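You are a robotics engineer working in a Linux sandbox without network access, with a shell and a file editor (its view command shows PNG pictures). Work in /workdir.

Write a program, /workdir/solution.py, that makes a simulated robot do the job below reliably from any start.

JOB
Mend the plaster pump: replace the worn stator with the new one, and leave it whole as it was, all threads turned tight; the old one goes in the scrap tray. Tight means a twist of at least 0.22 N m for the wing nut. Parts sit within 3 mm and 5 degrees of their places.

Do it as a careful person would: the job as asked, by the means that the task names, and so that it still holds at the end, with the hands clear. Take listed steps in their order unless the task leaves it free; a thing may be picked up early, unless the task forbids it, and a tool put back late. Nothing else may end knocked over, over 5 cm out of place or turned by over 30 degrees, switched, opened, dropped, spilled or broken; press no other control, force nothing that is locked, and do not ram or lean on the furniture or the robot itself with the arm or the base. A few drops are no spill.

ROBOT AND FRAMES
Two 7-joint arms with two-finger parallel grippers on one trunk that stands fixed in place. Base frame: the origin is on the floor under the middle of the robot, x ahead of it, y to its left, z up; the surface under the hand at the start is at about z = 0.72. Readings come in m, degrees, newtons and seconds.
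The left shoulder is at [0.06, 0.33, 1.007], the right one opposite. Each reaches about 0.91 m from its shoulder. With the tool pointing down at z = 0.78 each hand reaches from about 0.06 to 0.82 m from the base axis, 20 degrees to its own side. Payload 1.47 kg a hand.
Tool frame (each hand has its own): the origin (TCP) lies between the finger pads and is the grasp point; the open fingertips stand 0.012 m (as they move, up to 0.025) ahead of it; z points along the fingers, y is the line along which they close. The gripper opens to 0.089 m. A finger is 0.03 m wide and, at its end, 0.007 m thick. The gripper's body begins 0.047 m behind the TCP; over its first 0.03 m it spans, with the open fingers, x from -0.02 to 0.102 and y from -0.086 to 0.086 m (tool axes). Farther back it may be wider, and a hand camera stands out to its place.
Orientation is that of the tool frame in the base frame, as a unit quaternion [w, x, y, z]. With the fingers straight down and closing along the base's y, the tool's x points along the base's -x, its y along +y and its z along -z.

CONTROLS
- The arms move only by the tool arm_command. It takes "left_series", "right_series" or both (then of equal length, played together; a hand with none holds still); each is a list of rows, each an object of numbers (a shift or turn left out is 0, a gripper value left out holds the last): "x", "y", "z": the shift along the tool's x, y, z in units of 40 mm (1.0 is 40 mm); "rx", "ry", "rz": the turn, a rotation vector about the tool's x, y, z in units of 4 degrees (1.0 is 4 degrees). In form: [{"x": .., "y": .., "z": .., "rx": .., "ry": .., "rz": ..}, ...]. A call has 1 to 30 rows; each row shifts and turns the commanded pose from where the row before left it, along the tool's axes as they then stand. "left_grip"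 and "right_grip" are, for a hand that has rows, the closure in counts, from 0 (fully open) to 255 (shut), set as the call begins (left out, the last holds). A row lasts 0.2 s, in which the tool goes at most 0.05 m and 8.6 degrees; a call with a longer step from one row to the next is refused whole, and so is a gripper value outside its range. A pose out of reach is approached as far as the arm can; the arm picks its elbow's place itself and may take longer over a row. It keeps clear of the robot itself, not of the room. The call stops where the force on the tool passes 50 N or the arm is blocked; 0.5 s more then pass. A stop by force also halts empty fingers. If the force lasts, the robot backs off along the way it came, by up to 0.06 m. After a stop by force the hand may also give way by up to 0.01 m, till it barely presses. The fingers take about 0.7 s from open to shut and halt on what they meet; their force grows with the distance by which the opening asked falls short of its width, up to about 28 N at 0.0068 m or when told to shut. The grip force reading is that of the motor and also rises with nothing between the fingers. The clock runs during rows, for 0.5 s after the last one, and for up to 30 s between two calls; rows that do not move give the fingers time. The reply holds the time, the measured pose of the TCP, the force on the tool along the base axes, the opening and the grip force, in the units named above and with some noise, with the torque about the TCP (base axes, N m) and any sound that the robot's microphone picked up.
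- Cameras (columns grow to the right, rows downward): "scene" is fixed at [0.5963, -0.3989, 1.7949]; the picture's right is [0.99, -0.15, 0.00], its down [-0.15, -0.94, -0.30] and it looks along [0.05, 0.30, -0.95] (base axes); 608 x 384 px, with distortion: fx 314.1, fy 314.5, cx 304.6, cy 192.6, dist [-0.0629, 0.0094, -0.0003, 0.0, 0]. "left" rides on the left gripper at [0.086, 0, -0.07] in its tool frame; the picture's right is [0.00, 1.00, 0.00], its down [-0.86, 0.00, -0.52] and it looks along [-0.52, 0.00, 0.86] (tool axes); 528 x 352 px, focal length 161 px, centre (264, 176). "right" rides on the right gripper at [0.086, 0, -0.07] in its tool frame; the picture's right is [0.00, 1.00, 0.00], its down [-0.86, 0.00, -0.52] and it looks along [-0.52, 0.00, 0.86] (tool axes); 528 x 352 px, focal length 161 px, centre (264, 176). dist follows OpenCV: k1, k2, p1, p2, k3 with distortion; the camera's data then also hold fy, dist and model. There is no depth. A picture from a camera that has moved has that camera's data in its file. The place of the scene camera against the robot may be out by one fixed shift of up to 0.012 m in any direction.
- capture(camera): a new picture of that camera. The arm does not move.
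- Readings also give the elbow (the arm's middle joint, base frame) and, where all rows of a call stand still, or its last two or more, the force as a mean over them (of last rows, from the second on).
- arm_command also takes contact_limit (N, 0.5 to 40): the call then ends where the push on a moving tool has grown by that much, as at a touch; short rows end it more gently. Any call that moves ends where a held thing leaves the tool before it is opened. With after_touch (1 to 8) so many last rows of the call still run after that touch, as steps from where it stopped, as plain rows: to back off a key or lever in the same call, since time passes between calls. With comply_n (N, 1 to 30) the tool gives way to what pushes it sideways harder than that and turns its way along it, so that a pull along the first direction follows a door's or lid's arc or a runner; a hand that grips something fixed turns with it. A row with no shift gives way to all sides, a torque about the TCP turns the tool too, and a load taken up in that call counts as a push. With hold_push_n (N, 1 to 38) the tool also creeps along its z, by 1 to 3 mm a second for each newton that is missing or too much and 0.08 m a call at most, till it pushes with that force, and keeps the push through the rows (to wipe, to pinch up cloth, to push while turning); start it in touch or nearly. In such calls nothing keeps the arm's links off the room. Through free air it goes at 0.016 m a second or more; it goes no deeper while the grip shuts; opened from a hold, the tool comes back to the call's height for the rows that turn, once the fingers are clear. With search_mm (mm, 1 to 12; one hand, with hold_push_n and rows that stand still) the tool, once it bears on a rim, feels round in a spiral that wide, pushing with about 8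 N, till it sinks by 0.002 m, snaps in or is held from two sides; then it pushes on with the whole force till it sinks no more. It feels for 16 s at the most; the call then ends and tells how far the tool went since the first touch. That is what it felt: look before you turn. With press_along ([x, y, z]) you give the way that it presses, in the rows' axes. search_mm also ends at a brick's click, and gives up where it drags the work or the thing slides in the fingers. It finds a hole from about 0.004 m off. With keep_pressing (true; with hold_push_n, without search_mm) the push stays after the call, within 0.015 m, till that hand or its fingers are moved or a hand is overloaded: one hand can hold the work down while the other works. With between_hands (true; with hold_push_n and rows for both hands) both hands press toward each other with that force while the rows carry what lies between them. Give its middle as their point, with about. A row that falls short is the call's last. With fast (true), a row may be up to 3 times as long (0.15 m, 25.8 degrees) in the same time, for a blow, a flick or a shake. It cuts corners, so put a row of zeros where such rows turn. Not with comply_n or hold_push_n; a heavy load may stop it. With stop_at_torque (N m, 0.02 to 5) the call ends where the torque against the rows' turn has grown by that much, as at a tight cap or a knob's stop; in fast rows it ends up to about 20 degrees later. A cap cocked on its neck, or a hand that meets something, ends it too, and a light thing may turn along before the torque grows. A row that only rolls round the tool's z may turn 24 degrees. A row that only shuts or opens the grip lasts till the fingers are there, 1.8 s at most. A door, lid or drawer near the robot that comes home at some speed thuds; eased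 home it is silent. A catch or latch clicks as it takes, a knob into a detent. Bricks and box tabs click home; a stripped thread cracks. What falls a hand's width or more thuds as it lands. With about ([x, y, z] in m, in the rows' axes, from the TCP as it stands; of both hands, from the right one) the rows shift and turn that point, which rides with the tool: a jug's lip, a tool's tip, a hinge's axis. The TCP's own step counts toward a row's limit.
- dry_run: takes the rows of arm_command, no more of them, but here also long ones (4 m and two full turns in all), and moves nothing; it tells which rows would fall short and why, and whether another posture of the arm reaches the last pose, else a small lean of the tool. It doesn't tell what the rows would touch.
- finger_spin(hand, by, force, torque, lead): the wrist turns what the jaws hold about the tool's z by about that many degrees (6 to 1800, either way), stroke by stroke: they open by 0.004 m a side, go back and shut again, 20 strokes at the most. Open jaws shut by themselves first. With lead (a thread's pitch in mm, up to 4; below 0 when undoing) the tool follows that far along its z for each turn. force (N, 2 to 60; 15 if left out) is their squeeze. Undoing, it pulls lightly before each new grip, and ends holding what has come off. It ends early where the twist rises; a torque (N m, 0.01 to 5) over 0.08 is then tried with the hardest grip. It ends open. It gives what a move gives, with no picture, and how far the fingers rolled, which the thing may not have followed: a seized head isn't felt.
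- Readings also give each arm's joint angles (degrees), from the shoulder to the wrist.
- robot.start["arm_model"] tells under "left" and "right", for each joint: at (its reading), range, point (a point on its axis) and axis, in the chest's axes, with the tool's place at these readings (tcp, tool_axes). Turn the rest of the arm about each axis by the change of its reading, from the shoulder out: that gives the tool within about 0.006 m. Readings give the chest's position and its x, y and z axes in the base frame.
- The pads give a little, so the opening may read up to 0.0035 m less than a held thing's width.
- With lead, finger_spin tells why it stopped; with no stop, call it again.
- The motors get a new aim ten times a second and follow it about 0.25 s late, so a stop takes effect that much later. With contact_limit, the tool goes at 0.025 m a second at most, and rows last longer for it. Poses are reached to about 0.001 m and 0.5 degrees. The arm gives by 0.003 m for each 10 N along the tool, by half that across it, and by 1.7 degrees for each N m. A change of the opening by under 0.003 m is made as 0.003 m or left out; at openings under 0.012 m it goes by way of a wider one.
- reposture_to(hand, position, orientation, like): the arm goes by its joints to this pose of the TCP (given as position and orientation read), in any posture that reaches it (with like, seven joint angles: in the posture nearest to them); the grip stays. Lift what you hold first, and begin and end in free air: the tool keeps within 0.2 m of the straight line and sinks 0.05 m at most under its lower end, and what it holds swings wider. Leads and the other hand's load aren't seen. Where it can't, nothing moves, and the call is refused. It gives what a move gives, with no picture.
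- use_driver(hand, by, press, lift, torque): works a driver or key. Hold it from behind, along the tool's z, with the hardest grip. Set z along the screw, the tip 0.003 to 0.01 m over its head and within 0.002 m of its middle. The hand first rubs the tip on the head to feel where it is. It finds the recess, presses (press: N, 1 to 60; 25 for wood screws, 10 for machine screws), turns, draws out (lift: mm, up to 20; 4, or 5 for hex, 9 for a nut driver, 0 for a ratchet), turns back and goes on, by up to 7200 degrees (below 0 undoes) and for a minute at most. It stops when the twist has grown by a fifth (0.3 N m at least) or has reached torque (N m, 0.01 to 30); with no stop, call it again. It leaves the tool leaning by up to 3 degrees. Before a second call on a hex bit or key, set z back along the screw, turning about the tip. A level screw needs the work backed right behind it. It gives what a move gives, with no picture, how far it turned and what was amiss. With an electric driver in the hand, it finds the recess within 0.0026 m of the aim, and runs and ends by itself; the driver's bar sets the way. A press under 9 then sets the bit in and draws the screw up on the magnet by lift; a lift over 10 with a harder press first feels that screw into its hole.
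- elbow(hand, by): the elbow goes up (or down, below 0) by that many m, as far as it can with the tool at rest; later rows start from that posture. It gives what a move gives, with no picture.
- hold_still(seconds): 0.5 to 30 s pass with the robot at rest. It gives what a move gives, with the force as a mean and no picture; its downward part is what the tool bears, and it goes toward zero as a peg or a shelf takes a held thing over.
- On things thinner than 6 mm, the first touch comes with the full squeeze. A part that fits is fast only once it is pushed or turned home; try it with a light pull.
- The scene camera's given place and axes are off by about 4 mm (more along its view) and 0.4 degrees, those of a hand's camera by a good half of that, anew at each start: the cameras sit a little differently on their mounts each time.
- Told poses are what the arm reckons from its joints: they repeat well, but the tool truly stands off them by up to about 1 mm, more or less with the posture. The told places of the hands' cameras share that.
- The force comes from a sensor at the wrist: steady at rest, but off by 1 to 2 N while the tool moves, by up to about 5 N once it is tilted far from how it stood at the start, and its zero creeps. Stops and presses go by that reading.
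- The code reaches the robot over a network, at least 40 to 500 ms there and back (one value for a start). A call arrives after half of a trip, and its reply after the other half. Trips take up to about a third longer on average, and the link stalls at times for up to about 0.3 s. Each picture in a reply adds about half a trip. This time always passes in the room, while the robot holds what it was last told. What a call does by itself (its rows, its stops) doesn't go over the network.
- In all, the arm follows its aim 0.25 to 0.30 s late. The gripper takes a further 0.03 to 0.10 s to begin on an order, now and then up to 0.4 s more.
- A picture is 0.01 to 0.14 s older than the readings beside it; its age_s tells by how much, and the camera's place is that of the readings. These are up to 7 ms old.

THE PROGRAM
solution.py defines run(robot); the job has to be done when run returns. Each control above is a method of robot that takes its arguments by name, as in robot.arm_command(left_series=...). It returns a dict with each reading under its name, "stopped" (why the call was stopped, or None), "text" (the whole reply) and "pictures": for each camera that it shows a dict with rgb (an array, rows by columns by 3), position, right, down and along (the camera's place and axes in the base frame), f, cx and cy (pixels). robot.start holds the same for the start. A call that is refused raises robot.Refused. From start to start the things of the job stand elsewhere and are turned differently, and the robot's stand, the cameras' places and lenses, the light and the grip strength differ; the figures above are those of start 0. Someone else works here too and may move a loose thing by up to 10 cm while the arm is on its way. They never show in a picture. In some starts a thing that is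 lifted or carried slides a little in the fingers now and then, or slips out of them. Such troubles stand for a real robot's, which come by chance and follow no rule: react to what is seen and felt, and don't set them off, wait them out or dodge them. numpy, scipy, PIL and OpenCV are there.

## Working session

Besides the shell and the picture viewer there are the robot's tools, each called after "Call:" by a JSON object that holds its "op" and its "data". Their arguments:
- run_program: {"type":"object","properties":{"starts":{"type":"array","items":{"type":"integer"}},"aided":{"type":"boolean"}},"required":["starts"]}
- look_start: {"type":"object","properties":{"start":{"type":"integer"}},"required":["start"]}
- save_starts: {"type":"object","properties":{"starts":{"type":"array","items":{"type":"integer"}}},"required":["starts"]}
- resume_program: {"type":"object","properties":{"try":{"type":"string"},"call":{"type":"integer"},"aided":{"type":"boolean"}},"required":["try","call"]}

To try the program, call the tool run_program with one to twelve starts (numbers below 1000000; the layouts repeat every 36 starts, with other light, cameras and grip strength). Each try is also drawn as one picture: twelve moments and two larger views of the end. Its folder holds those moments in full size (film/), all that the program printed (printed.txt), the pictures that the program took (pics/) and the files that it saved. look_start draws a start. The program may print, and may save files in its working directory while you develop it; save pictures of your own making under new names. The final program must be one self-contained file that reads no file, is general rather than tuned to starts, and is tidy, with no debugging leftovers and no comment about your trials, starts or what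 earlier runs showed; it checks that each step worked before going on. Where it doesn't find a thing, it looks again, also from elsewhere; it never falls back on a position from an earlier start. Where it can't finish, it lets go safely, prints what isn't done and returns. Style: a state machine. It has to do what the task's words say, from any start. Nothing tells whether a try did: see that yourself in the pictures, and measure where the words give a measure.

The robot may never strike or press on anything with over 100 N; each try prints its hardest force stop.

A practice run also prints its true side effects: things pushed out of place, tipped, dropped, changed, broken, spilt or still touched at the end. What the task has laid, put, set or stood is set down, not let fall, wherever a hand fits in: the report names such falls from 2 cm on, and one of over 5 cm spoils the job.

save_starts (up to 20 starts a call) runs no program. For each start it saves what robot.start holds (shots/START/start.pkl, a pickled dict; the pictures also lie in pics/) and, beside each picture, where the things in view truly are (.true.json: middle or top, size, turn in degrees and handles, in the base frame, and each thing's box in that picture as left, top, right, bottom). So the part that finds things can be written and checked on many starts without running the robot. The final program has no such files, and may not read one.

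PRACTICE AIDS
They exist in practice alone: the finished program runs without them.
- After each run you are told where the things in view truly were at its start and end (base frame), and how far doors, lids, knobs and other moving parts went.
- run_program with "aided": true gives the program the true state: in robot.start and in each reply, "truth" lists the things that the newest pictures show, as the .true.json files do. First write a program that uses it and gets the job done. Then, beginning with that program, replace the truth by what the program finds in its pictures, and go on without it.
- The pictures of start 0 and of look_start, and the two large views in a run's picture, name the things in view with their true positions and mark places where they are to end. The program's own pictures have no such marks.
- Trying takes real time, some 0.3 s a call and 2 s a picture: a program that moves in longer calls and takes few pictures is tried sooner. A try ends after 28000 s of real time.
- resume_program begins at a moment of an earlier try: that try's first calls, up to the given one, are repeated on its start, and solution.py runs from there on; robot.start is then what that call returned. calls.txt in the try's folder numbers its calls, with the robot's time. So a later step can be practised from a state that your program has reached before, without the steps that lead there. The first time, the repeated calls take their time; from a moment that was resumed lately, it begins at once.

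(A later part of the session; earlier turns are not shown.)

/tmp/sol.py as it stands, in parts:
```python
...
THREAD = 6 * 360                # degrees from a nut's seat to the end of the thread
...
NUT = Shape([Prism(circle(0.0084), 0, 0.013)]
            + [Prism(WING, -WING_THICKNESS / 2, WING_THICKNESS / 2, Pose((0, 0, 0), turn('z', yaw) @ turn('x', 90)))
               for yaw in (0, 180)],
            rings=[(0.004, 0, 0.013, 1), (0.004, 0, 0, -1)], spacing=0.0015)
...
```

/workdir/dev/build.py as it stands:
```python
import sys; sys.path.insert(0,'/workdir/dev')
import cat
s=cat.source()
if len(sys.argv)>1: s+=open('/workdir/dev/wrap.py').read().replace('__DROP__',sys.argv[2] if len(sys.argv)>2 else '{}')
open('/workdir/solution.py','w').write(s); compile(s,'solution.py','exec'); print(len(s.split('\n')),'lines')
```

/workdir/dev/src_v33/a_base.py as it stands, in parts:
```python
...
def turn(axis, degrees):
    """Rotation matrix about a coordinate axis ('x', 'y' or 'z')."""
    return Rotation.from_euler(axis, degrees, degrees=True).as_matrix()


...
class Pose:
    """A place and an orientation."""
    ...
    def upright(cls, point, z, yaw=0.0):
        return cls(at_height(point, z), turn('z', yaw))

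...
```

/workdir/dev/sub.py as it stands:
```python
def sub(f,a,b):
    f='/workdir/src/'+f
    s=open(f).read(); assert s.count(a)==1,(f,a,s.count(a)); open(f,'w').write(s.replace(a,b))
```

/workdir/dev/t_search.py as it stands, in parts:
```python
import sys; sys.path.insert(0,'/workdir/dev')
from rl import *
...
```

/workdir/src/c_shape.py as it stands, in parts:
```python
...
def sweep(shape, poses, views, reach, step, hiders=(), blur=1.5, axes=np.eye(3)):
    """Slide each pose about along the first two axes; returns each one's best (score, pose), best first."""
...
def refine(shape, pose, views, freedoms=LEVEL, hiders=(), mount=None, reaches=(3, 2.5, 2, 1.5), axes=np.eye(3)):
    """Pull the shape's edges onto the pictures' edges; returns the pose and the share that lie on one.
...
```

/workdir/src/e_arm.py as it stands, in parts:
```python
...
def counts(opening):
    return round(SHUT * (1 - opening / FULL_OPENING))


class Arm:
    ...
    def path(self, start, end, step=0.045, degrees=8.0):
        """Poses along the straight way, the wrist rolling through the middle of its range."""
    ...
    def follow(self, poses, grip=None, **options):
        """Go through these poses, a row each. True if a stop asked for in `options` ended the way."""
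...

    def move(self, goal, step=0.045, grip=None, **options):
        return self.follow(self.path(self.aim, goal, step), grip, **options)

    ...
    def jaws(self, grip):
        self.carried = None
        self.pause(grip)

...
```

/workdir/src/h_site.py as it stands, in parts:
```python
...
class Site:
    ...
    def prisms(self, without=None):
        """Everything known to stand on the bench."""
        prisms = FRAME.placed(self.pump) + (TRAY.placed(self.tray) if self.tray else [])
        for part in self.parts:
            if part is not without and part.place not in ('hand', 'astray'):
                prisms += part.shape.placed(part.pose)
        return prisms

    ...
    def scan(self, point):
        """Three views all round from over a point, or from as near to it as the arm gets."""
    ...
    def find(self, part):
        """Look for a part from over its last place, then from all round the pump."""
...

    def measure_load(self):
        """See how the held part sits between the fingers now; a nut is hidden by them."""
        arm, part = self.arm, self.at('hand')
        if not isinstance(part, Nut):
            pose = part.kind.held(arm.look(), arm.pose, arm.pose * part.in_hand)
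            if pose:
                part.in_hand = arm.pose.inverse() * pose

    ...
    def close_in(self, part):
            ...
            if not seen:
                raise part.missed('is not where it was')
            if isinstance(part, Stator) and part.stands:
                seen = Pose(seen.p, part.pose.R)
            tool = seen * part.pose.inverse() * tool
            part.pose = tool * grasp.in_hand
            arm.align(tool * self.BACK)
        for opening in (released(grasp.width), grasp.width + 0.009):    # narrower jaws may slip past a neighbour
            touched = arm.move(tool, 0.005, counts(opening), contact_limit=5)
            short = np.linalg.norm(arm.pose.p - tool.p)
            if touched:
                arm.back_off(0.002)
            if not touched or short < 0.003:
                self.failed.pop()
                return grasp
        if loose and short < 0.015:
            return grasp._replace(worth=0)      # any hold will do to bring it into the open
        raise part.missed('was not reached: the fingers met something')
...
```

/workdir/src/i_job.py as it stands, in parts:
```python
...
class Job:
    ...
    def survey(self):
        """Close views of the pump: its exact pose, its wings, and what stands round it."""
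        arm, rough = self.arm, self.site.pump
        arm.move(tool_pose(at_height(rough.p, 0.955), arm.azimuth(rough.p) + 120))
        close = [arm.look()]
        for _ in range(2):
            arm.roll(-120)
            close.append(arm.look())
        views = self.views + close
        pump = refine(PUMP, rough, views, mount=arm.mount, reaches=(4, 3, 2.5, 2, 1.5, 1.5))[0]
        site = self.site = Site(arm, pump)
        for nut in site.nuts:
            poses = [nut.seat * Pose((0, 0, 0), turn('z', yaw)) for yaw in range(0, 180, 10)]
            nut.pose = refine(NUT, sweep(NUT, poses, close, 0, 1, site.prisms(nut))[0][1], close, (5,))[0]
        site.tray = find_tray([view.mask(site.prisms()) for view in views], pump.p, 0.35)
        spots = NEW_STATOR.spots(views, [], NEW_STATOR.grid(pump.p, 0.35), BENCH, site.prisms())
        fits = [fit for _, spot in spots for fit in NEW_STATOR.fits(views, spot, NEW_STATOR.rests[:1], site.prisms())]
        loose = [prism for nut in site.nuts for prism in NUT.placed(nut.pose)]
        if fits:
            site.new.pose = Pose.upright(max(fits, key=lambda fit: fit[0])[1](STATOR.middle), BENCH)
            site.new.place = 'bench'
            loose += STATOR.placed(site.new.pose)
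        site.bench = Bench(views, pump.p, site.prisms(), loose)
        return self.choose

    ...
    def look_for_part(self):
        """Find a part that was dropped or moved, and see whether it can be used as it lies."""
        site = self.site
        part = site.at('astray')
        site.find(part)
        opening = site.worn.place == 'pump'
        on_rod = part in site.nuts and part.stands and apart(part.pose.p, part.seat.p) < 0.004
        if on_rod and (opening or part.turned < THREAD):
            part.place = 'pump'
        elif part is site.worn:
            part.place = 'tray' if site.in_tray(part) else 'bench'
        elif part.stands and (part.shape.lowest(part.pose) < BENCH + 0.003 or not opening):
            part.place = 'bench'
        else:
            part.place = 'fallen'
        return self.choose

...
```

```bash
cd /workdir && cat > /tmp/e2.py <<'E'
import sys; sys.path.insert(0,'/workdir/dev')
from sub import sub
sub('h_site.py','''            touched = arm.move(tool, 0.005, counts(opening), contact_limit=5)
''','''            arm.jaws(counts(opening))
            touched = arm.move(tool, 0.005, contact_limit=5)
''')
sub('e_arm.py','''    def move(self, goal, step=0.045, grip=None, **options):
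        return self.follow(self.path(self.aim, goal, step), grip, **options)''','''    def move(self, goal, step=0.045, **options):
        return self.follow(self.path(self.aim, goal, step), **options)''')
sub('h_site.py','''    def measure_load(self):''','''    def read_wings(self, nut, views):
        """See how the wings of a nut on its thread stand."""
        poses = [Pose.upright(nut.seat.p, nut.pose.p[2], yaw) for yaw in range(0, 180, 10)]
        nut.pose = refine(NUT, sweep(NUT, poses, views, 0, 1, self.prisms(nut))[0][1], views, (5,))[0]

    def measure_load(self):''')
sub('i_job.py','''            poses = [nut.seat * Pose((0, 0, 0), turn('z', yaw)) for yaw in range(0, 180, 10)]
            nut.pose = refine(NUT, sweep(NUT, poses, close, 0, 1, site.prisms(nut))[0][1], close, (5,))[0]
''','''            site.read_wings(nut, close)
''')
sub('i_job.py','''        site.find(part)
        opening = site.worn.place == 'pump'
''','''        if part in site.nuts and part.turned < THREAD - 360:        # the thread still has it
            site.read_wings(part, site.scan(site.pump.p))
        else:
            site.find(part)
        opening = site.worn.place == 'pump'
''')
E
python3 /tmp/e2.py; grep -n 'grip' src/h_site.py src/i_job.py | head -20; python3 dev/build.py; awk 'length>120{print FILENAME": "FNR}' src/*.py; cd dev; export OMP_NUM_THREADS=1; cat cat.py; head -12 t_fit.py; (python3 t_plan.py 024_start122 > /tmp/p1.txt &  python3 t_search.py 024_start118:145 024_start112:60 024_start123:220 024_start119:83; wait); cat /tmp/p1.txt | cut -c1-200
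```

```text
src/h_site.py:269:        self.arm.pause()        # a grip that is failing shows in the opening
src/h_site.py:332:        """One stroke of up to half a turn, after a fresh grip if the wrist needs it. True if a stop ended it."""
src/h_site.py:337:            arm.roll(-180 * way, grip=NARROW)
src/i_job.py:271:        if part and arm.slipped and arm.grips:      # caught again farther up, so it hangs lower
src/i_job.py:275:        if part and arm.grips and not arm.feel(rise, 15, 0.005):
src/i_job.py:322:        if site.at('hand') and arm.grips:
1883 lines
import glob,sys
def source(): return ''.join(open(f).read() for f in sorted(glob.glob('/workdir/src/*.py')))
def load():
    import types
    open('/tmp/sol.py','w').write(source()); sys.path.insert(0,'/tmp'); import sol; return sol
import sys; sys.path.insert(0,'/workdir/dev')
from t_class import *
import time
def draw(v,items,s=4,pad=12,hiders=(),size=400):
    P=np.concatenate([v.project(p(sh.corners)) for sh,p in items]); c=(P.max(0)+P.min(0))/2; h=min(200,(P.max(0)-P.min(0)).max()/2+pad); s=size/(2*h)
    M=np.array([[s,0,size/2-s*c[0]],[0,s,size/2-s*c[1]]]); im=cv2.warpAffine(v.rgb[:,:,::-1].astype(np.uint8),M,(size,size),flags=cv2.INTER_CUBIC)
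    for sh,p in items:
        i,px,n=sh.edges(p,v,hiders)
        if len(i)==0: continue
        o,ct=S.find_edges(v,px,n,1.5)
        for q,oo,cc in zip(px,o,ct): cv2.circle(im,tuple(np.rint((q*s+M[:,2])*8).astype(int)),8,(0,255,0) if cc>0.06 and abs(oo)<1 else (0,0,255),-1,cv2.LINE_AA,3)
    return im
024_start118 147 flange [ 0.48 -0.35] [([0.509, -0.339, 0.744], 111)] -> [ 0.508 -0.338  0.745] m0.87 s0.38 p0.88 tilt111 err2  29s 
024_start112 64 wing nut [ 0.61 -0.19] [([0.617, -0.1, 0.875], 0), ([0.699, -0.182, 0.867], 0), ([0.573, -0.211, 0.728], 120)] -> [ 0.617 -0.101  0.874] m0.73 s0.21 p0.84 tilt0 err1  30s 
024_start123 224 wing nut [0.54 0.35] [([0.548, 0.355, 0.728], 90), ([0.64, 0.541, 0.731], 0)] -> [0.55  0.364 0.734] m0.66 s0.34 p0.68 tilt90 err11  29s 
024_start119 87 wing nut [0.65 0.3 ] [([0.612, 0.19, 0.731], 0), ([0.658, 0.307, 0.867], 0)] -> [0.657 0.306 0.866] m0.81 s0.34 p0.98 tilt0 err1  33s 
nominal wing nut tilt 0: w 0.004 worth 4.00 lean 0 roll 29 room 16 tcp [ 0  0 38] -> 3.00 at [ 0.   -0.12] tilt 0 lean 0 side -0 roll -56 1.0s
nominal wing nut tilt 0: w 0.004 worth 4.00 lean 0 roll 31 room 16 tcp [ 0  0 38] -> 3.00 at [ 0.1  -0.12] tilt 0 lean 0 side -0 roll -26 0.8s
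nominal flange tilt 0: w 0.062 worth 4.00 lean 0 roll -10 room 24 tcp [ 0  0 23] -> 3.00 at [ 0.   -0.22] tilt 0 lean 0 side 0 roll 15 0.5s
nominal worn stator tilt 0: w 0.050 worth 4.00 lean 15 roll 5 room 14 tcp [ 0  0 85] -> 3.00 at [-0.22  0.08] tilt 0 lean 15 side -0 roll -45 0.8s
nominal new stator tilt 0: w 0.050 worth 4.00 lean 0 roll 4 room 20 tcp [ 0  0 85] -> 3.00 at [ 0.15 -0.05] tilt 0 lean 0 side -0 roll 12 0.9s
y0 wing nut tilt 90: w 0.039 worth 3.00 lean 0 roll -85 room 18 tcp [ 0 16 16] (less lean) -> 2.00 at [ 0.02 -0.09] tilt 80 lean 10 side 0 roll -58 1.0s
y0 wing nut tilt 90: w 0.039 worth 3.00 lean 45 roll 122 room 13 tcp [ 0 20 20] -> 3.00 at [-0.23  0.08] tilt 20 lean 25 side -0 roll 87 0.7s
y0 wing nut tilt 0: w 0.004 worth 4.00 lean 0 roll 0 room 27 tcp [ 0  0 38] 0.0s
y100 wing nut tilt 90: w 0.039 worth 3.00 lean 0 roll 14 room 16 tcp [ 0 16 16] (less lean) -> 2.00 at [ 0.02 -0.09] tilt 80 lean 10 side -0 roll -58 1.0s
y100 wing nut tilt 90: w 0.039 worth 3.00 lean 45 roll 122 room 13 tcp [ 0 20 20] -> 3.00 at [-0.23  0.08] tilt 20 lean 25 side 0 roll 87 0.7s
y100 wing nut tilt 0: w 0.004 worth 4.00 lean 0 roll 0 room 27 tcp [ 0  0 38] 0.0s
y220 wing nut tilt 90: w 0.039 worth 2.00 lean 0 roll -46 room 18 tcp [ 0 16 16] -> 2.00 at [ 0.13 -0.19] tilt 80 lean 10 side 0 roll 40 0.8s
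y220 wing nut tilt 90: w 0.039 worth 3.00 lean 0 roll -140 room 18 tcp [ 0 16 15] (less lean) -> 2.00 at [ 0.02 -0.09] tilt 80 lean 10 side -0 roll -58 1.0s
y220 wing nut tilt 90: w 0.039 worth 3.00 lean 45 roll 122 room 13 tcp [ 0 20 20] -> 3.00 at [-0.23  0.08] tilt 20 lean 25 side -0 roll 87 0.7s
y220 wing nut tilt 0: w 0.004 worth 4.00 lean 0 roll 0 room 27 tcp [ 0  0 38] 0.0s
y0 wing nut tilt 180: w 0.039 worth 1.00 lean 15 roll -85 room 28 tcp [ 0  5 -5] -> 1.00 at [ 0.14 -0.15] tilt 145 lean 50 side 0 roll 36 0.5s
y0 wing nut tilt 120: w 0.028 worth 2.00 lean 0 roll -54 room 19 tcp [ 0 15  3] -> 2.00 at [ 0.03 -0.13] tilt 100 lean 20 side -20 roll 35 0.7s
y0 wing nut tilt 90: w 0.039 worth 2.00 lean 0 roll -56 room 18 tcp [ 0 16 15] -> 2.00 at [ 0.13 -0.19] tilt 80 lean 10 side -0 roll 40 0.8s
y0 wing nut tilt 90: w 0.039 worth 3.00 lean 0 roll -140 room 18 tcp [ 0 16 15] (less lean) -> 2.00 at [ 0.02 -0.09] tilt 80 lean 10 side 0 roll -58 1.0s
y0 wing nut tilt 90: w 0.039 worth 3.00 lean 45 roll 122 room 13 tcp [ 0 20 20] -> 3.00 at [-0.23  0.08] tilt 20 lean 25 side 0 roll 87 0.7s
y0 wing nut tilt 0: w 0.004 worth 4.00 lean 0 roll 0 room 27 tcp [ 0  0 38] 0.0s
y100 wing nut tilt 180: w 0.017 worth 1.00 lean 15 roll -76 room 26 tcp [  5   0 -12] -> 1.00 at [-0.23  0.08] tilt 138 lean 40 side 40 roll 7 0.6s
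y100 wing nut tilt 120: w 0.039 worth 2.00 lean 30 roll 89 room 25 tcp [  0 -20   4] -> 2.00 at [-0.01 -0.13] tilt 80 lean 10 side 0 roll 5 1.0s
y100 wing nut tilt 90: w 0.039 worth 2.00 lean 0 roll 5 room 18 tcp [  0 -16  15] -> 2.00 at [ 0.13 -0.19] tilt 80 lean 10 side -0 roll 40 0.8s
y100 wing nut tilt 90: w 0.039 worth 3.00 lean 0 roll -140 room 18 tcp [  0 -16  16] (less lean) -> 2.00 at [ 0.02 -0.09] tilt 80 lean 10 side -0 roll -58 1.0s
y100 wing nut tilt 90: w 0.039 worth 3.00 lean 45 roll 122 room 13 tcp [  0 -20  20] -> 3.00 at [-0.23  0.08] tilt 20 lean 25 side -0 roll 87 0.7s
y100 wing nut tilt 0: w 0.004 worth 4.00 lean 0 roll 0 room 27 tcp [ 0  0 38] 0.0s
y220 wing nut tilt 180: w 0.039 worth 1.00 lean 15 roll -45 room 28 tcp [ 0 -5 -5] -> 1.00 at [ 0.14 -0.15] tilt 145 lean 50 side 0 roll 36 0.5s
y220 wing nut tilt 120: w 0.028 worth 2.00 lean 0 roll -54 room 19 tcp [  0 -15   3] -> 2.00 at [ 0.03 -0.13] tilt 100 lean 20 side -20 roll 35 0.7s
y220 wing nut tilt 90: w 0.039 worth 2.00 lean 0 roll -56 room 18 tcp [  0 -16  15] -> 2.00 at [ 0.13 -0.19] tilt 80 lean 10 side 0 roll 40 0.9s
y220 wing nut tilt 90: w 0.039 worth 3.00 lean 0 roll -140 room 18 tcp [  0 -16  15] (less lean) -> 2.00 at [ 0.02 -0.09] tilt 80 lean 10 side 0 roll -58 1.1s
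y220 wing nut tilt 90: w 0.039 worth 3.00 lean 45 roll 122 room 13 tcp [  0 -20  20] -> 3.00 at [-0.23  0.08] tilt 20 lean 25 side -0 roll 87 0.7s
y220 wing nut tilt 0: w 0.004 worth 4.00 lean 0 roll 0 room 27 tcp [ 0  0 38] 0.0s
y0 flange tilt 111: w 0.032 worth 2.00 lean 0 roll 107 room 40 tcp [ 0 12 40] -> 2.00 at [-0.09 -0.22] tilt 111 lean 0 side 0 roll -46 0.7s
y0 flange tilt 111: w 0.032 worth 3.00 lean 47 roll -52 room 8 tcp [-4 14 41] -> 3.00 at [ 0.05 -0.21] tilt 32 lean 35 side 0 roll 119 0.5s
y0 flange tilt 0: w 0.062 worth 4.00 lean 0 roll 14 room 37 tcp [ 0  0 23] 0.1s
y100 flange tilt 111: w 0.032 worth 3.00 lean 15 roll 25 room 26 tcp [ 0 12 43] -> 3.00 at [ 0.05 -0.26] tilt 31 lean 65 side -0 roll -71 0.5s
y100 flange tilt 0: w 0.032 worth 3.00 lean 0 roll 79 room 23 tcp [ 0  0 56] -> 3.00 at [ 0.   -0.22] tilt 0 lean 0 side -0 roll 75 0.6s
y100 flange tilt 0: w 0.062 worth 4.00 lean 0 roll 15 room 26 tcp [ 0  0 23] 0.1s
y220 flange tilt 111: w 0.032 worth 2.00 lean 0 roll 144 room 37 tcp [ 0 12 40] -> 2.00 at [-0.09 -0.22] tilt 111 lean 0 side -0 roll 134 0.6s
y220 flange tilt 111: w 0.032 worth 3.00 lean 47 roll -52 room 8 tcp [-4 14 41] -> 3.00 at [ 0.05 -0.21] tilt 32 lean 35 side 0 roll 119 0.5s
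y220 flange tilt 0: w 0.062 worth 4.00 lean 0 roll 14 room 37 tcp [ 0  0 23] 0.1s
y0 flange tilt 180: w 0.062 worth 2.00 lean 0 roll 15 room 40 tcp [ 0  0 -5] -> 2.00 at [-0.22  0.08] tilt 140 lean 40 side 40 roll 180 1.3s
y0 flange tilt 111: w 0.032 worth 3.00 lean 30 roll 84 room 23 tcp [ 0 14 37] -> 3.00 at [ 0.   -0.24] tilt 31 lean 50 side 0 roll -73 0.5s
y0 flange tilt 0: w 0.062 worth 4.00 lean 0 roll 18 room 12 tcp [ 0  0 23] 0.1s
y100 flange tilt 180: w 0.062 worth 2.00 lean 0 roll -65 room 24 tcp [ 0  0 -5] -> 2.00 at [-0.22  0.08] tilt 140 lean 40 side 40 roll 180 1.3s
y100 flange tilt 111: w 0.032 worth 3.00 lean 30 roll 84 room 23 tcp [  0 -14  37] -> 3.00 at [ 0.   -0.24] tilt 31 lean 50 side -0 roll -73 0.4s
y100 flange tilt 0: w 0.062 worth 4.00 lean 0 roll 18 room 12 tcp [ 0  0 23] 0.1s
y220 flange tilt 180: w 0.062 worth 2.00 lean 0 roll 55 room 40 tcp [ 0  0 -5] -> 2.00 at [-0.22  0.08] tilt 140 lean 40 side 40 roll 180 1.4s
y220 flange tilt 111: w 0.032 worth 3.00 lean 30 roll 84 room 23 tcp [  0 -14  37] -> 3.00 at [ 0.   -0.24] tilt 31 lean 50 side 0 roll -73 0.5s
y220 flange tilt 0: w 0.062 worth 4.00 lean 0 roll 18 room 12 tcp [ 0  0 23] 0.1s
y0 new stator tilt 90: w 0.050 worth 2.00 lean 0 roll -3 room 22 tcp [ 0  0 50] -> 2.00 at [ 0.15 -0.  ] tilt 90 lean 0 side -0 roll -93 0.6s
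y0 new stator tilt 90: w 0.050 worth 3.00 lean 45 roll 89 room 18 tcp [-6  0 72] -> 3.00 at [-0.22  0.08] tilt 0 lean 45 side 0 roll 89 0.8s
y0 new stator tilt 0: w 0.050 worth 4.00 lean 0 roll 0 room 39 tcp [ 0  0 85] 0.2s
y100 new stator tilt 90: w 0.050 worth 3.00 lean 33 roll 99 room 13 tcp [-9  1 23] -> 3.00 at [-0.22  0.08] tilt 0 lean 60 side 0 roll 104 0.8s
y100 new stator tilt 0: w 0.050 worth 4.00 lean 0 roll 0 room 39 tcp [ 0  0 85] 0.2s
y220 new stator tilt 90: w 0.050 worth 3.00 lean 47 roll 38 room 15 tcp [-8  2 72] -> 3.00 at [-0.22  0.08] tilt 0 lean 45 side 0 roll 104 0.9s
y220 new stator tilt 0: w 0.050 worth 4.00 lean 0 roll 0 room 39 tcp [ 0  0 85] 0.2s
y0 worn stator tilt 90: w 0.050 worth 3.00 lean 21 roll -32 room 26 tcp [-7  1 31] -> 3.00 at [-0.19  0.06] tilt 90 lean 16 side 5 roll -87 0.6s
y100 worn stator tilt 90: w 0.050 worth 3.00 lean 15 roll -108 room 39 tcp [-2  0 41] -> 3.00 at [-0.2   0.06] tilt 90 lean 15 side 0 roll -92 0.6s
y220 worn stator tilt 90: w 0.050 worth 3.00 lean 15 roll 10 room 22 tcp [-4  0 50] -> 3.00 at [-0.19  0.06] tilt 90 lean 5 side 5 roll -84 0.6s
```

```bash
cd /workdir && python3 dev/build.py
```

```text
1883 lines
```

Call:
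{"op": "run_program", "data": {"starts": [200,201,202,203]}}

```text
start 200: the program ran to its end; ended at 803 s after 323 calls; force stops 0; side effects: none; picture: runs/026_start200/film.png
truly, at the start (base frame, m): new stator middle [0.627, -0.291, 0.77], turned 11.0 degrees; outlet flange middle [0.658, -0.141, 0.869], turned -45.0 degrees; wing nut middle [0.617, -0.1, 0.867], turned -45.0 degrees; wing nut middle [0.699, -0.182, 0.867], turned -45.0 degrees; worn stator middle [0.658, -0.141, 0.796], turned -45.0 degrees; worm scrap top [0.465, -0.025, 0.724], turned -38.0 degrees; scrap tray middle [0.465, -0.025, 0.737], turned -38.0 degrees
truly, at the end (base frame, m): new stator middle [0.658, -0.141, 0.796], turned 40.0 degrees; outlet flange middle [0.658, -0.141, 0.869], turned -45.0 degrees; wing nut middle [0.617, -0.1, 0.867], turned 83.0 degrees; wing nut middle [0.699, -0.182, 0.867], turned 59.0 degrees; worn stator middle [0.464, -0.02, 0.774], turned 0.0 degrees; worm scrap top [0.465, -0.025, 0.724], turned -38.0 degrees; caulking gun trigger middle [0.405, 0.616, 0.845], turned to -0.0 degrees (shut 0.0, open 24.0)
truly, parts that move: caulking gun trigger turns from 0 (shut) to 24 (open) degrees: -0 at the start, -0 to -0 on the way, -0 at the end
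nut tightened to 0.35 N m
nut tightened to 0.40 N m
nut tightened to 0.36 N m
nut tightened to 0.53 N m
the pump is mended

start 201: the program ran to its end; ended at 798 s after 324 calls; force stops 0; side effects: none; picture: runs/026_start201/film.png
truly, at the start (base frame, m): new stator middle [0.686, 0.382, 0.77], turned -123.0 degrees; outlet flange middle [0.615, 0.265, 0.869], turned 0.0 degrees; wing nut middle [0.557, 0.265, 0.867], turned 0.0 degrees; wing nut middle [0.673, 0.265, 0.867], turned 0.0 degrees; worn stator middle [0.615, 0.265, 0.796], turned 0.0 degrees; worm scrap top [0.411, 0.155, 0.724], turned 29.0 degrees; scrap tray middle [0.411, 0.155, 0.737], turned 29.0 degrees
truly, at the end (base frame, m): new stator middle [0.614, 0.265, 0.796], turned -123.0 degrees; outlet flange middle [0.615, 0.266, 0.869], turned 0.0 degrees; wing nut middle [0.557, 0.265, 0.867], turned 56.0 degrees; wing nut middle [0.673, 0.265, 0.867], turned -140.0 degrees; worn stator middle [0.404, 0.158, 0.774], turned 30.0 degrees; worm scrap top [0.411, 0.155, 0.724], turned 29.0 degrees
lift_flange: the part slipped in the fingers
nut tightened to 0.34 N m
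nut tightened to 0.34 N m
nut tightened to 0.35 N m
nut tightened to 0.48 N m
the pump is mended

start 202: the program ran to its end; ended at 939 s after 367 calls; force stops 0; side effects: none; picture: runs/026_start202/film.png
truly, at the start (base frame, m): new stator middle [0.566, 0.336, 0.77], turned -59.0 degrees; outlet flange middle [0.515, 0.465, 0.869], turned 0.0 degrees; wing nut middle [0.457, 0.465, 0.867], turned 0.0 degrees; wing nut middle [0.573, 0.465, 0.867], turned 0.0 degrees; worn stator middle [0.515, 0.465, 0.796], turned 0.0 degrees; worm scrap top [0.327, 0.542, 0.724], turned -11.0 degrees; scrap tray middle [0.327, 0.542, 0.737], turned -11.0 degrees
truly, at the end (base frame, m): new stator middle [0.515, 0.465, 0.796], turned -45.0 degrees; outlet flange middle [0.516, 0.466, 0.869], turned 0.0 degrees; wing nut middle [0.457, 0.465, 0.867], turned 77.0 degrees; wing nut middle [0.573, 0.465, 0.867], turned 59.0 degrees; worn stator middle [0.325, 0.543, 0.774], turned 90.0 degrees; worm scrap top [0.327, 0.542, 0.724], turned -11.0 degrees
lift_flange: the part slipped in the fingers
fit_flange: the part slipped out of the fingers
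nut tightened to 0.43 N m
nut tightened to 0.55 N m
nut tightened to 0.47 N m
nut tightened to 0.58 N m
the pump is mended

start 203: the program ran to its end; ended at 770 s after 326 calls; force stops 0; side effects: none; picture: runs/026_start203/film.png
truly, at the start (base frame, m): new stator middle [0.667, 0.23, 0.77], turned -130.0 degrees; outlet flange middle [0.665, 0.365, 0.869], turned 0.0 degrees; wing nut middle [0.607, 0.365, 0.867], turned 0.0 degrees; wing nut middle [0.723, 0.365, 0.867], turned 0.0 degrees; worn stator middle [0.665, 0.365, 0.796], turned 0.0 degrees; worm scrap top [0.452, 0.355, 0.724], turned -19.0 degrees; pump leaflet middle [0.598, 0.648, 0.853], turned 2.0 degrees
truly, at the end (base frame, m): new stator middle [0.665, 0.365, 0.796], turned -115.0 degrees; outlet flange middle [0.664, 0.366, 0.869], turned 0.0 degrees; wing nut middle [0.607, 0.365, 0.867], turned 64.0 degrees; wing nut middle [0.723, 0.365, 0.867], turned 48.0 degrees; worn stator middle [0.454, 0.358, 0.774], turned 45.0 degrees; worm scrap top [0.452, 0.355, 0.724], turned -19.0 degrees
nut tightened to 0.36 N m
nut tightened to 0.49 N m
nut tightened to 0.45 N m
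nut tightened to 0.58 N m
the pump is mended
```

```bash
cd /workdir && cp -r src dev/src_v34 && cp solution.py dev/solution_v34_clean.py && python3 dev/build.py dev "{'wing nut':0.45,'new stator':0.4,'worn stator':0.3,'flange':0.4,'shift':0.1}"
```

```text
1961 lines
```

Call:
{"op": "run_program", "data": {"starts": [124,125,126,127,128,129,130,131,132,133,134,135], "aided": true}}

```text
start 124: the program ran to its end; ended at 978 s after 351 calls; force stops 0; side effects: none; picture: runs/027_start124/film.png
truly, at the start (base frame, m): new stator middle [0.785, -0.323, 0.77], turned -31.0 degrees; outlet flange middle [0.658, -0.212, 0.869], turned -45.0 degrees; wing nut middle [0.617, -0.171, 0.867], turned -45.0 degrees; wing nut middle [0.699, -0.253, 0.867], turned -45.0 degrees; worn stator middle [0.658, -0.212, 0.796], turned -45.0 degrees; worm scrap top [0.566, -0.028, 0.724], turned -56.0 degrees; scrap tray middle [0.566, -0.028, 0.737], turned -56.0 degrees
truly, at the end (base frame, m): new stator middle [0.658, -0.212, 0.796], turned -37.0 degrees; outlet flange middle [0.658, -0.211, 0.869], turned -45.0 degrees; wing nut middle [0.617, -0.171, 0.867], turned 77.0 degrees; wing nut middle [0.699, -0.253, 0.867], turned -129.0 degrees; worn stator middle [0.564, -0.025, 0.774], turned 15.0 degrees; worm scrap top [0.566, -0.028, 0.724], turned -56.0 degrees; caulking gun trigger middle [0.405, 0.545, 0.845], turned to -0.0 degrees (shut 0.0, open 24.0); caulking gun middle [0.465, 0.521, 0.846], turned -45.0 degrees
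truly, parts that move: caulking gun trigger turns from 0 (shut) to 24 (open) degrees: -0 at the start, -0 to -0 on the way, -0 at the end
[85 t257] inject wing nut 11 30
[85 t266] unscrew_nut: the part slipped out of the fingers
[104 t328] inject flange 8 16
[104 t336] lift_flange: the part slipped out of the fingers
[131 t417] inject shift new stator 0.063
[133 t422] fit_stator: the new stator is not where it was
[305 t900] nut tightened to 0.38 N m
[315 t917] nut tightened to 0.43 N m
[324 t933] nut tightened to 0.40 N m
[333 t948] nut tightened to 0.58 N m
[342 t963] the wing nut was felt to be home, but the pictures do not confirm it
[345 t977] the pump is mended
calls 345 pics 34 clock 977.4 real 1595

start 125: the program ran to its end; ended at 865 s after 361 calls; force stops 0; side effects: none; picture: runs/027_start125/film.png
truly, at the start (base frame, m): new stator middle [0.749, -0.405, 0.77], turned -128.0 degrees; outlet flange middle [0.658, -0.212, 0.869], turned -45.0 degrees; wing nut middle [0.617, -0.171, 0.867], turned -45.0 degrees; wing nut middle [0.699, -0.253, 0.867], turned -45.0 degrees; worn stator middle [0.658, -0.212, 0.796], turned -45.0 degrees; worm scrap top [0.451, -0.168, 0.724], turned -74.0 degrees
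truly, at the end (base frame, m): new stator middle [0.657, -0.211, 0.796], turned -158.0 degrees; outlet flange middle [0.657, -0.212, 0.869], turned -45.0 degrees; wing nut middle [0.617, -0.171, 0.867], turned -101.0 degrees; wing nut middle [0.699, -0.253, 0.867], turned 52.0 degrees; worn stator middle [0.45, -0.167, 0.774], turned -16.0 degrees; worm scrap top [0.451, -0.168, 0.724], turned -74.0 degrees; caulking gun trigger middle [0.405, 0.545, 0.845], turned to -0.0 degrees (shut 0.0, open 24.0); caulking gun middle [0.465, 0.521, 0.846], turned -45.0 degrees
truly, parts that move: caulking gun trigger turns from 0 (shut) to 24 (open) degrees: -0 at the start, -0 to -0 on the way, -0 at the end
[101 t262] inject flange 5 16
[101 t268] lift_flange: the part slipped out of the fingers
[119 t326] inject worn stator 6 18
[119 t332] scrap_stator: the part slipped out of the fingers
[190 t458] start_nut: the wing nut is not where it was
[316 t800] nut tightened to 0.35 N m
[326 t814] nut tightened to 0.40 N m
[334 t827] nut tightened to 0.39 N m
[343 t840] nut tightened to 0.53 N m
[352 t852] the wing nut was felt to be home, but the pictures do not confirm it
[355 t865] the pump is mended
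calls 355 pics 34 clock 865.2 real 1494

start 126: the program ran to its end; ended at 869 s after 356 calls; force stops 0; side effects: none; picture: runs/027_start126/film.png
truly, at the start (base frame, m): new stator middle [0.693, 0.398, 0.77], turned 23.0 degrees; outlet flange middle [0.615, 0.265, 0.869], turned 0.0 degrees; wing nut middle [0.557, 0.265, 0.867], turned 0.0 degrees; wing nut middle [0.673, 0.265, 0.867], turned 0.0 degrees; worn stator middle [0.615, 0.265, 0.796], turned 0.0 degrees; worm scrap top [0.398, 0.183, 0.724], turned -8.0 degrees; pump leaflet middle [0.546, 0.56, 0.853], turned -1.0 degrees
truly, at the end (base frame, m): new stator middle [0.616, 0.265, 0.796], turned 128.0 degrees; outlet flange middle [0.615, 0.264, 0.869], turned 180.0 degrees; wing nut middle [0.557, 0.265, 0.867], turned 52.0 degrees; wing nut middle [0.673, 0.265, 0.867], turned 41.0 degrees; worn stator middle [0.396, 0.182, 0.774], turned -61.0 degrees; worm scrap top [0.398, 0.183, 0.724], turned -8.0 degrees
[144 t348] inject shift flange 0.032
[146 t351] fit_flange: the flange is not where it was
[233 t571] inject wing nut 8 23
[233 t577] start_nut: the part slipped out of the fingers
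[314 t803] nut tightened to 0.36 N m
[323 t817] nut tightened to 0.41 N m
[332 t831] nut tightened to 0.41 N m
[341 t845] nut tightened to 0.51 N m
[353 t869] the pump is mended
calls 353 pics 32 clock 868.6 real 1424

start 127: the program ran to its end; ended at 1094 s after 331 calls; force stops 0; side effects: none; picture: runs/027_start127/film.png
truly, at the start (base frame, m): new stator middle [0.797, -0.114, 0.77], turned -42.0 degrees; outlet flange middle [0.658, -0.141, 0.869], turned -45.0 degrees; wing nut middle [0.617, -0.1, 0.867], turned -45.0 degrees; wing nut middle [0.699, -0.182, 0.867], turned -45.0 degrees; worn stator middle [0.658, -0.141, 0.796], turned -45.0 degrees; worm scrap top [0.495, -0.002, 0.724], turned -44.0 degrees; scrap tray middle [0.495, -0.002, 0.737], turned -44.0 degrees
truly, at the end (base frame, m): new stator middle [0.936, -0.18, 0.745], turned 102.0 degrees; outlet flange middle [0.481, -0.212, 0.747], turned 0.0 degrees; wing nut middle [0.604, -0.265, 0.731], turned -90.0 degrees; wing nut middle [0.637, -0.471, 0.731], turned 179.0 degrees; worn stator middle [0.493, 0.001, 0.774], turned 15.0 degrees; worm scrap top [0.495, -0.002, 0.724], turned -44.0 degrees; socket cover middle [0.824, -0.371, 0.727], turned -45.0 degrees; switch rocker middle [0.887, -0.308, 0.727], turned -45.0 degrees; scrap tray middle [0.495, -0.002, 0.737], turned -44.0 degrees; wall box middle [0.894, -0.435, 0.743], turned -45.0 degrees; wall box middle [0.967, -0.363, 0.743], turned -45.0 degrees; wall box middle [1.039, -0.291, 0.743], turned -45.0 degrees; caulking gun trigger middle [0.405, 0.615, 0.845], turned to -0.0 degrees (shut 0.0, open 24.0)
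truly, parts that move: caulking gun trigger turns from 0 (shut) to 24 (open) degrees: -0 at the start, -0 to -0 on the way, -0 at the end
[85 t258] inject wing nut 12 27
[85 t267] unscrew_nut: the part slipped out of the fingers
[129 t499] stand_up: the wing nut is not where it was
[236 t827] inject new stator 8 16
[236 t835] fit_stator: the part slipped out of the fingers
[252 t871] stand_up: the new stator lies where the hand cannot get at it
[260 t895] stand_up: the new stator lies where the hand cannot get at it
[268 t919] stand_up: the new stator lies where the hand cannot get at it
[276 t941] stand_up: the new stator lies where the hand cannot get at it
[284 t963] stand_up: the new stator lies where the hand cannot get at it
[292 t986] stand_up: the new stator lies where the hand cannot get at it
[300 t1010] stand_up: the new stator lies where the hand cannot get at it
[308 t1033] stand_up: the new stator lies where the hand cannot get at it
[316 t1057] stand_up: the new stator lies where the hand cannot get at it
[324 t1079] stand_up: the new stator lies where the hand cannot get at it
[324 t1079] not done: new stator fitted, flange on, nuts tight
calls 325 pics 76 clock 1094.2 real 2142

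start 128: the program ran to its end; ended at 1194 s after 439 calls; force stops 0; side effects: none; picture: runs/027_start128/film.png
truly, at the start (base frame, m): new stator middle [0.627, -0.291, 0.77], turned 11.0 degrees; outlet flange middle [0.658, -0.141, 0.869], turned -45.0 degrees; wing nut middle [0.617, -0.1, 0.867], turned -45.0 degrees; wing nut middle [0.699, -0.182, 0.867], turned -45.0 degrees; worn stator middle [0.658, -0.141, 0.796], turned -45.0 degrees; worm scrap top [0.465, -0.025, 0.724], turned -38.0 degrees; scrap tray middle [0.465, -0.025, 0.737], turned -38.0 degrees
truly, at the end (base frame, m): new stator middle [0.658, -0.142, 0.796], turned 25.0 degrees; outlet flange middle [0.658, -0.141, 0.869], turned 135.0 degrees; wing nut middle [0.617, -0.1, 0.867], turned -99.0 degrees; wing nut middle [0.699, -0.182, 0.867], turned 55.0 degrees; worn stator middle [0.464, -0.021, 0.774], turned 0.0 degrees; worm scrap top [0.465, -0.025, 0.724], turned -38.0 degrees; caulking gun trigger middle [0.405, 0.616, 0.845], turned to -0.0 degrees (shut 0.0, open 24.0)
truly, parts that move: caulking gun trigger turns from 0 (shut) to 24 (open) degrees: -0 at the start, -0 to -0 on the way, -0 at the end
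[47 t124] inject wing nut 10 21
[47 t132] unscrew_nut: the part slipped out of the fingers
[88 t273] inject wing nut 4 27
[88 t279] unscrew_nut: the part slipped out of the fingers
[242 t716] fit_flange: the flange is not where it was
[393 t1122] nut tightened to 0.40 N m
[403 t1138] nut tightened to 0.58 N m
[412 t1152] nut tightened to 0.43 N m
[421 t1166] nut tightened to 0.63 N m
[433 t1194] the pump is mended
calls 433 pics 50 clock 1194.0 real 2192

start 129: the program ran to its end; ended at 1053 s after 289 calls; force stops 0; side effects: none; picture: runs/027_start129/film.png
truly, at the start (base frame, m): new stator middle [0.686, 0.382, 0.77], turned -123.0 degrees; outlet flange middle [0.615, 0.265, 0.869], turned 0.0 degrees; wing nut middle [0.557, 0.265, 0.867], turned 0.0 degrees; wing nut middle [0.673, 0.265, 0.867], turned 0.0 degrees; worn stator middle [0.615, 0.265, 0.796], turned 0.0 degrees; worm scrap top [0.411, 0.155, 0.724], turned 29.0 degrees; scrap tray middle [0.411, 0.155, 0.737], turned 29.0 degrees; pump leaflet middle [0.598, 0.664, 0.853], turned 1.0 degrees
truly, at the end (base frame, m): new stator middle [0.615, 0.265, 0.796], turned -122.0 degrees; outlet flange middle [0.618, 0.447, 0.744], turned -115.0 degrees; wing nut middle [0.615, 0.139, 0.731], turned -60.0 degrees; wing nut middle [0.537, 0.398, 0.731], turned 76.0 degrees; worn stator middle [0.406, 0.157, 0.774], turned 14.0 degrees; worm scrap top [0.411, 0.155, 0.724], turned 29.0 degrees; scrap tray middle [0.411, 0.155, 0.737], turned 29.0 degrees; switch rocker middle [0.895, 0.31, 0.727], turned 0.0 degrees; socket cover middle [0.895, 0.22, 0.727], turned 0.0 degrees
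[100 t297] inject flange 7 17
[100 t305] lift_flange: the part slipped out of the fingers
[175 t486] inject flange 12 16
[175 t495] fit_flange: the part slipped out of the fingers
[193 t587] fit_flange: the flange is not where it was
[210 t678] fit_flange: the flange is not where it was
[225 t732] inject shift flange 0.04
[227 t769] fit_flange: the flange is not where it was
[247 t868] fit_flange: the flange is not where it was
[264 t958] fit_flange: the flange is not where it was
[282 t1051] fit_flange: the flange is not where it was
[282 t1051] not done: flange on, nuts tight
calls 283 pics 63 clock 1052.5 real 1900

start 130: the program ran to its end; ended at 1248 s after 463 calls; force stops 0; side effects: none; picture: runs/027_start130/film.png
truly, at the start (base frame, m): new stator middle [0.566, 0.336, 0.77], turned -59.0 degrees; outlet flange middle [0.515, 0.465, 0.869], turned 0.0 degrees; wing nut middle [0.457, 0.465, 0.867], turned 0.0 degrees; wing nut middle [0.573, 0.465, 0.867], turned 0.0 degrees; worn stator middle [0.515, 0.465, 0.796], turned 0.0 degrees; worm scrap top [0.327, 0.542, 0.724], turned -11.0 degrees; scrap tray middle [0.327, 0.542, 0.737], turned -11.0 degrees; pump leaflet middle [0.584, 0.809, 0.853], turned 10.0 degrees
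truly, at the end (base frame, m): new stator middle [0.514, 0.465, 0.796], turned -44.0 degrees; outlet flange middle [0.515, 0.465, 0.869], turned 0.0 degrees; wing nut middle [0.457, 0.465, 0.867], turned 80.0 degrees; wing nut middle [0.573, 0.465, 0.867], turned 58.0 degrees; worn stator middle [0.326, 0.534, 0.749], turned 90.0 degrees; worm scrap top [0.327, 0.542, 0.724], turned -11.0 degrees
[47 t130] inject wing nut 6 22
[47 t137] unscrew_nut: the part slipped out of the fingers
[191 t584] inject worn stator 12 22
[191 t592] scrap_stator: the part slipped out of the fingers
[317 t899] start_nut: the wing nut is not where it was
[415 t1178] nut tightened to 0.42 N m
[425 t1194] nut tightened to 0.53 N m
[436 t1211] nut tightened to 0.35 N m
[445 t1225] nut tightened to 0.58 N m
[457 t1248] the pump is mended
calls 457 pics 51 clock 1248.3 real 2075

start 131: the program ran to its end; ended at 911 s after 369 calls; force stops 0; side effects: none; picture: runs/027_start131/film.png
truly, at the start (base frame, m): new stator middle [0.667, 0.23, 0.77], turned -130.0 degrees; outlet flange middle [0.665, 0.365, 0.869], turned 0.0 degrees; wing nut middle [0.607, 0.365, 0.867], turned 0.0 degrees; wing nut middle [0.723, 0.365, 0.867], turned 0.0 degrees; worn stator middle [0.665, 0.365, 0.796], turned 0.0 degrees; worm scrap top [0.452, 0.355, 0.724], turned -19.0 degrees; pump leaflet middle [0.598, 0.648, 0.853], turned 2.0 degrees; scrap tray middle [0.452, 0.355, 0.737], turned -19.0 degrees
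truly, at the end (base frame, m): new stator middle [0.665, 0.365, 0.796], turned -114.0 degrees; outlet flange middle [0.665, 0.365, 0.869], turned 1.0 degrees; wing nut middle [0.607, 0.365, 0.867], turned 60.0 degrees; wing nut middle [0.723, 0.365, 0.867], turned 52.0 degrees; worn stator middle [0.451, 0.354, 0.774], turned 45.0 degrees; worm scrap top [0.452, 0.355, 0.724], turned -19.0 degrees
[47 t122] inject wing nut 25 30
[47 t132] unscrew_nut: the part slipped out of the fingers
[104 t303] inject flange 15 21
[104 t311] lift_flange: the part slipped out of the fingers
[239 t616] inject shift wing nut 0.056
[241 t619] start_nut: the wing nut is not where it was
[323 t846] nut tightened to 0.44 N m
[333 t860] nut tightened to 0.48 N m
[342 t873] nut tightened to 0.49 N m
[351 t886] nut tightened to 0.52 N m
[363 t911] the pump is mended
calls 363 pics 36 clock 911.1 real 1464

start 132: the program ran to its end; ended at 2553 s after 745 calls; force stops 0; side effects: none; picture: runs/027_start132/film.png
truly, at the start (base frame, m): new stator middle [0.539, 0.359, 0.77], turned 114.0 degrees; outlet flange middle [0.515, 0.465, 0.869], turned 0.0 degrees; wing nut middle [0.457, 0.465, 0.867], turned 0.0 degrees; wing nut middle [0.573, 0.465, 0.867], turned 0.0 degrees; worn stator middle [0.515, 0.465, 0.796], turned 0.0 degrees; worm scrap top [0.275, 0.469, 0.724], turned -3.0 degrees; scrap tray middle [0.275, 0.469, 0.737], turned -3.0 degrees; pump leaflet middle [0.574, 0.739, 0.853], turned 17.0 degrees
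truly, at the end (base frame, m): new stator middle [0.516, 0.464, 0.796], turned -174.0 degrees; outlet flange middle [0.515, 0.466, 0.869], turned 0.0 degrees; wing nut middle [0.457, 0.465, 0.867], turned -102.0 degrees; wing nut middle [0.573, 0.465, 0.867], turned 61.0 degrees; worn stator middle [0.271, 0.47, 0.774], turned -60.0 degrees; worm scrap top [0.275, 0.469, 0.724], turned -3.0 degrees
[47 t131] inject wing nut 11 25
[47 t141] unscrew_nut: the part slipped out of the fingers
[74 t217] stand_up: the wing nut is not where it was
[128 t462] stand_up: the wing nut is not where it was
[138 t509] stand_up: the wing nut is not where it was
[195 t736] stand_up: the part slipped out of the fingers
[205 t782] stand_up: the arm does not get there
[211 t799] stand_up: the wing nut is not where it was
[221 t840] stand_up: the wing nut is not where it was
[283 t1154] stand_up: the wing nut is not where it was
[300 t1243] stand_up: the wing nut is not where it was
[391 t1623] unscrew_nut: the part slipped out of the fingers
[410 t1685] inject flange 7 16
[410 t1693] lift_flange: the part slipped out of the fingers
[507 t1906] start_nut: the part slipped out of the fingers
[699 t2480] nut tightened to 0.35 N m
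[709 t2497] nut tightened to 0.48 N m
[718 t2513] nut tightened to 0.38 N m
[727 t2528] nut tightened to 0.51 N m
[739 t2552] the pump is mended
calls 739 pics 146 clock 2552.4 real 4092

start 133: the program ran to its end; ended at 887 s after 357 calls; force stops 0; side effects: worm worn was dropped, not set down; picture: runs/027_start133/film.png
truly, at the start (base frame, m): new stator middle [0.785, -0.08, 0.77], turned -2.0 degrees; outlet flange middle [0.658, -0.141, 0.869], turned -45.0 degrees; wing nut middle [0.617, -0.1, 0.867], turned -45.0 degrees; wing nut middle [0.699, -0.182, 0.867], turned -45.0 degrees; worn stator middle [0.658, -0.141, 0.796], turned -45.0 degrees; worm scrap top [0.598, 0.067, 0.724], turned -57.0 degrees
truly, at the end (base frame, m): new stator middle [0.657, -0.141, 0.796], turned -62.0 degrees; outlet flange middle [0.657, -0.142, 0.869], turned -45.0 degrees; wing nut middle [0.617, -0.1, 0.867], turned 86.0 degrees; wing nut middle [0.699, -0.182, 0.867], turned 57.0 degrees; worn stator middle [0.556, 0.059, 0.763], turned 74.0 degrees; worm scrap top [0.589, 0.06, 0.724], turned -56.0 degrees; caulking gun trigger middle [0.405, 0.616, 0.845], turned to -0.0 degrees (shut 0.0, open 24.0)
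truly, parts that move: caulking gun trigger turns from 0 (shut) to 24 (open) degrees: -0 at the start, -0 to -0 on the way, -0 at the end
[115 t291] inject worn stator 15 18
[115 t299] scrap_stator: the part slipped out of the fingers
[145 t370] fit_flange: the flange is not where it was
[164 t427] inject flange 3 17
[164 t432] fit_flange: the part slipped out of the fingers
[311 t818] nut tightened to 0.34 N m
[321 t833] nut tightened to 0.40 N m
[330 t847] nut tightened to 0.38 N m
[339 t860] nut tightened to 0.54 N m
[351 t887] the pump is mended
calls 351 pics 33 clock 887.0 real 1473

start 134: the program ran to its end; ended at 1243 s after 415 calls; force stops 0; side effects: none; picture: runs/027_start134/film.png
truly, at the start (base frame, m): new stator middle [0.655, 0.031, 0.77], turned 135.0 degrees; outlet flange middle [0.615, 0.215, 0.869], turned 0.0 degrees; wing nut middle [0.557, 0.215, 0.867], turned 0.0 degrees; wing nut middle [0.673, 0.215, 0.867], turned 0.0 degrees; worn stator middle [0.615, 0.215, 0.796], turned 0.0 degrees; worm scrap top [0.392, 0.251, 0.724], turned -5.0 degrees; scrap tray middle [0.392, 0.251, 0.737], turned -5.0 degrees
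truly, at the end (base frame, m): new stator middle [0.615, 0.214, 0.796], turned 150.0 degrees; outlet flange middle [0.614, 0.215, 0.869], turned 0.0 degrees; wing nut middle [0.557, 0.215, 0.867], turned -136.0 degrees; wing nut middle [0.673, 0.215, 0.867], turned -148.0 degrees; worn stator middle [0.39, 0.251, 0.774], turned 45.0 degrees; worm scrap top [0.392, 0.251, 0.724], turned -5.0 degrees
[47 t141] inject wing nut 6 14
[47 t150] unscrew_nut: the part slipped out of the fingers
[88 t305] inject wing nut 10 22
[88 t314] unscrew_nut: the part slipped out of the fingers
[214 t688] inject shift flange 0.08
[216 t692] fit_flange: the flange is not where it was
[369 t1161] nut tightened to 0.35 N m
[379 t1180] nut tightened to 0.45 N m
[388 t1197] nut tightened to 0.48 N m
[397 t1214] nut tightened to 0.56 N m
[409 t1243] the pump is mended
calls 409 pics 43 clock 1242.9 real 2075

start 135: the program ran to its end; ended at 1212 s after 286 calls; force stops 0; side effects: none; picture: runs/027_start135/film.png
truly, at the start (base frame, m): new stator middle [0.492, 0.459, 0.77], turned -74.0 degrees; outlet flange middle [0.565, 0.365, 0.869], turned 0.0 degrees; wing nut middle [0.507, 0.365, 0.867], turned 0.0 degrees; wing nut middle [0.623, 0.365, 0.867], turned 0.0 degrees; worn stator middle [0.565, 0.365, 0.796], turned 0.0 degrees; worm scrap top [0.351, 0.344, 0.724], turned -8.0 degrees; scrap tray middle [0.351, 0.344, 0.737], turned -8.0 degrees
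truly, at the end (base frame, m): new stator middle [0.467, 0.215, 0.77], turned 165.0 degrees; outlet flange middle [0.565, 0.365, 0.869], turned 0.0 degrees; wing nut middle [0.565, 0.242, 0.731], turned -59.0 degrees; wing nut middle [0.641, 0.315, 0.739], turned 50.0 degrees; worn stator middle [0.565, 0.365, 0.796], turned 0.0 degrees; worm scrap top [0.351, 0.344, 0.724], turned -8.0 degrees
[84 t246] inject wing nut 10 26
[84 t254] unscrew_nut: the part slipped out of the fingers
[95 t302] stand_up: the wing nut is not where it was
[150 t582] stand_up: the wing nut is not where it was
[222 t908] stand_up: the wing nut is not where it was
[282 t1211] stand_up: the wing nut lies where the hand cannot get at it
[282 t1211] not done: worn stator in the tray, new stator fitted, nuts tight
calls 283 pics 80 clock 1211.5 real 2332
```

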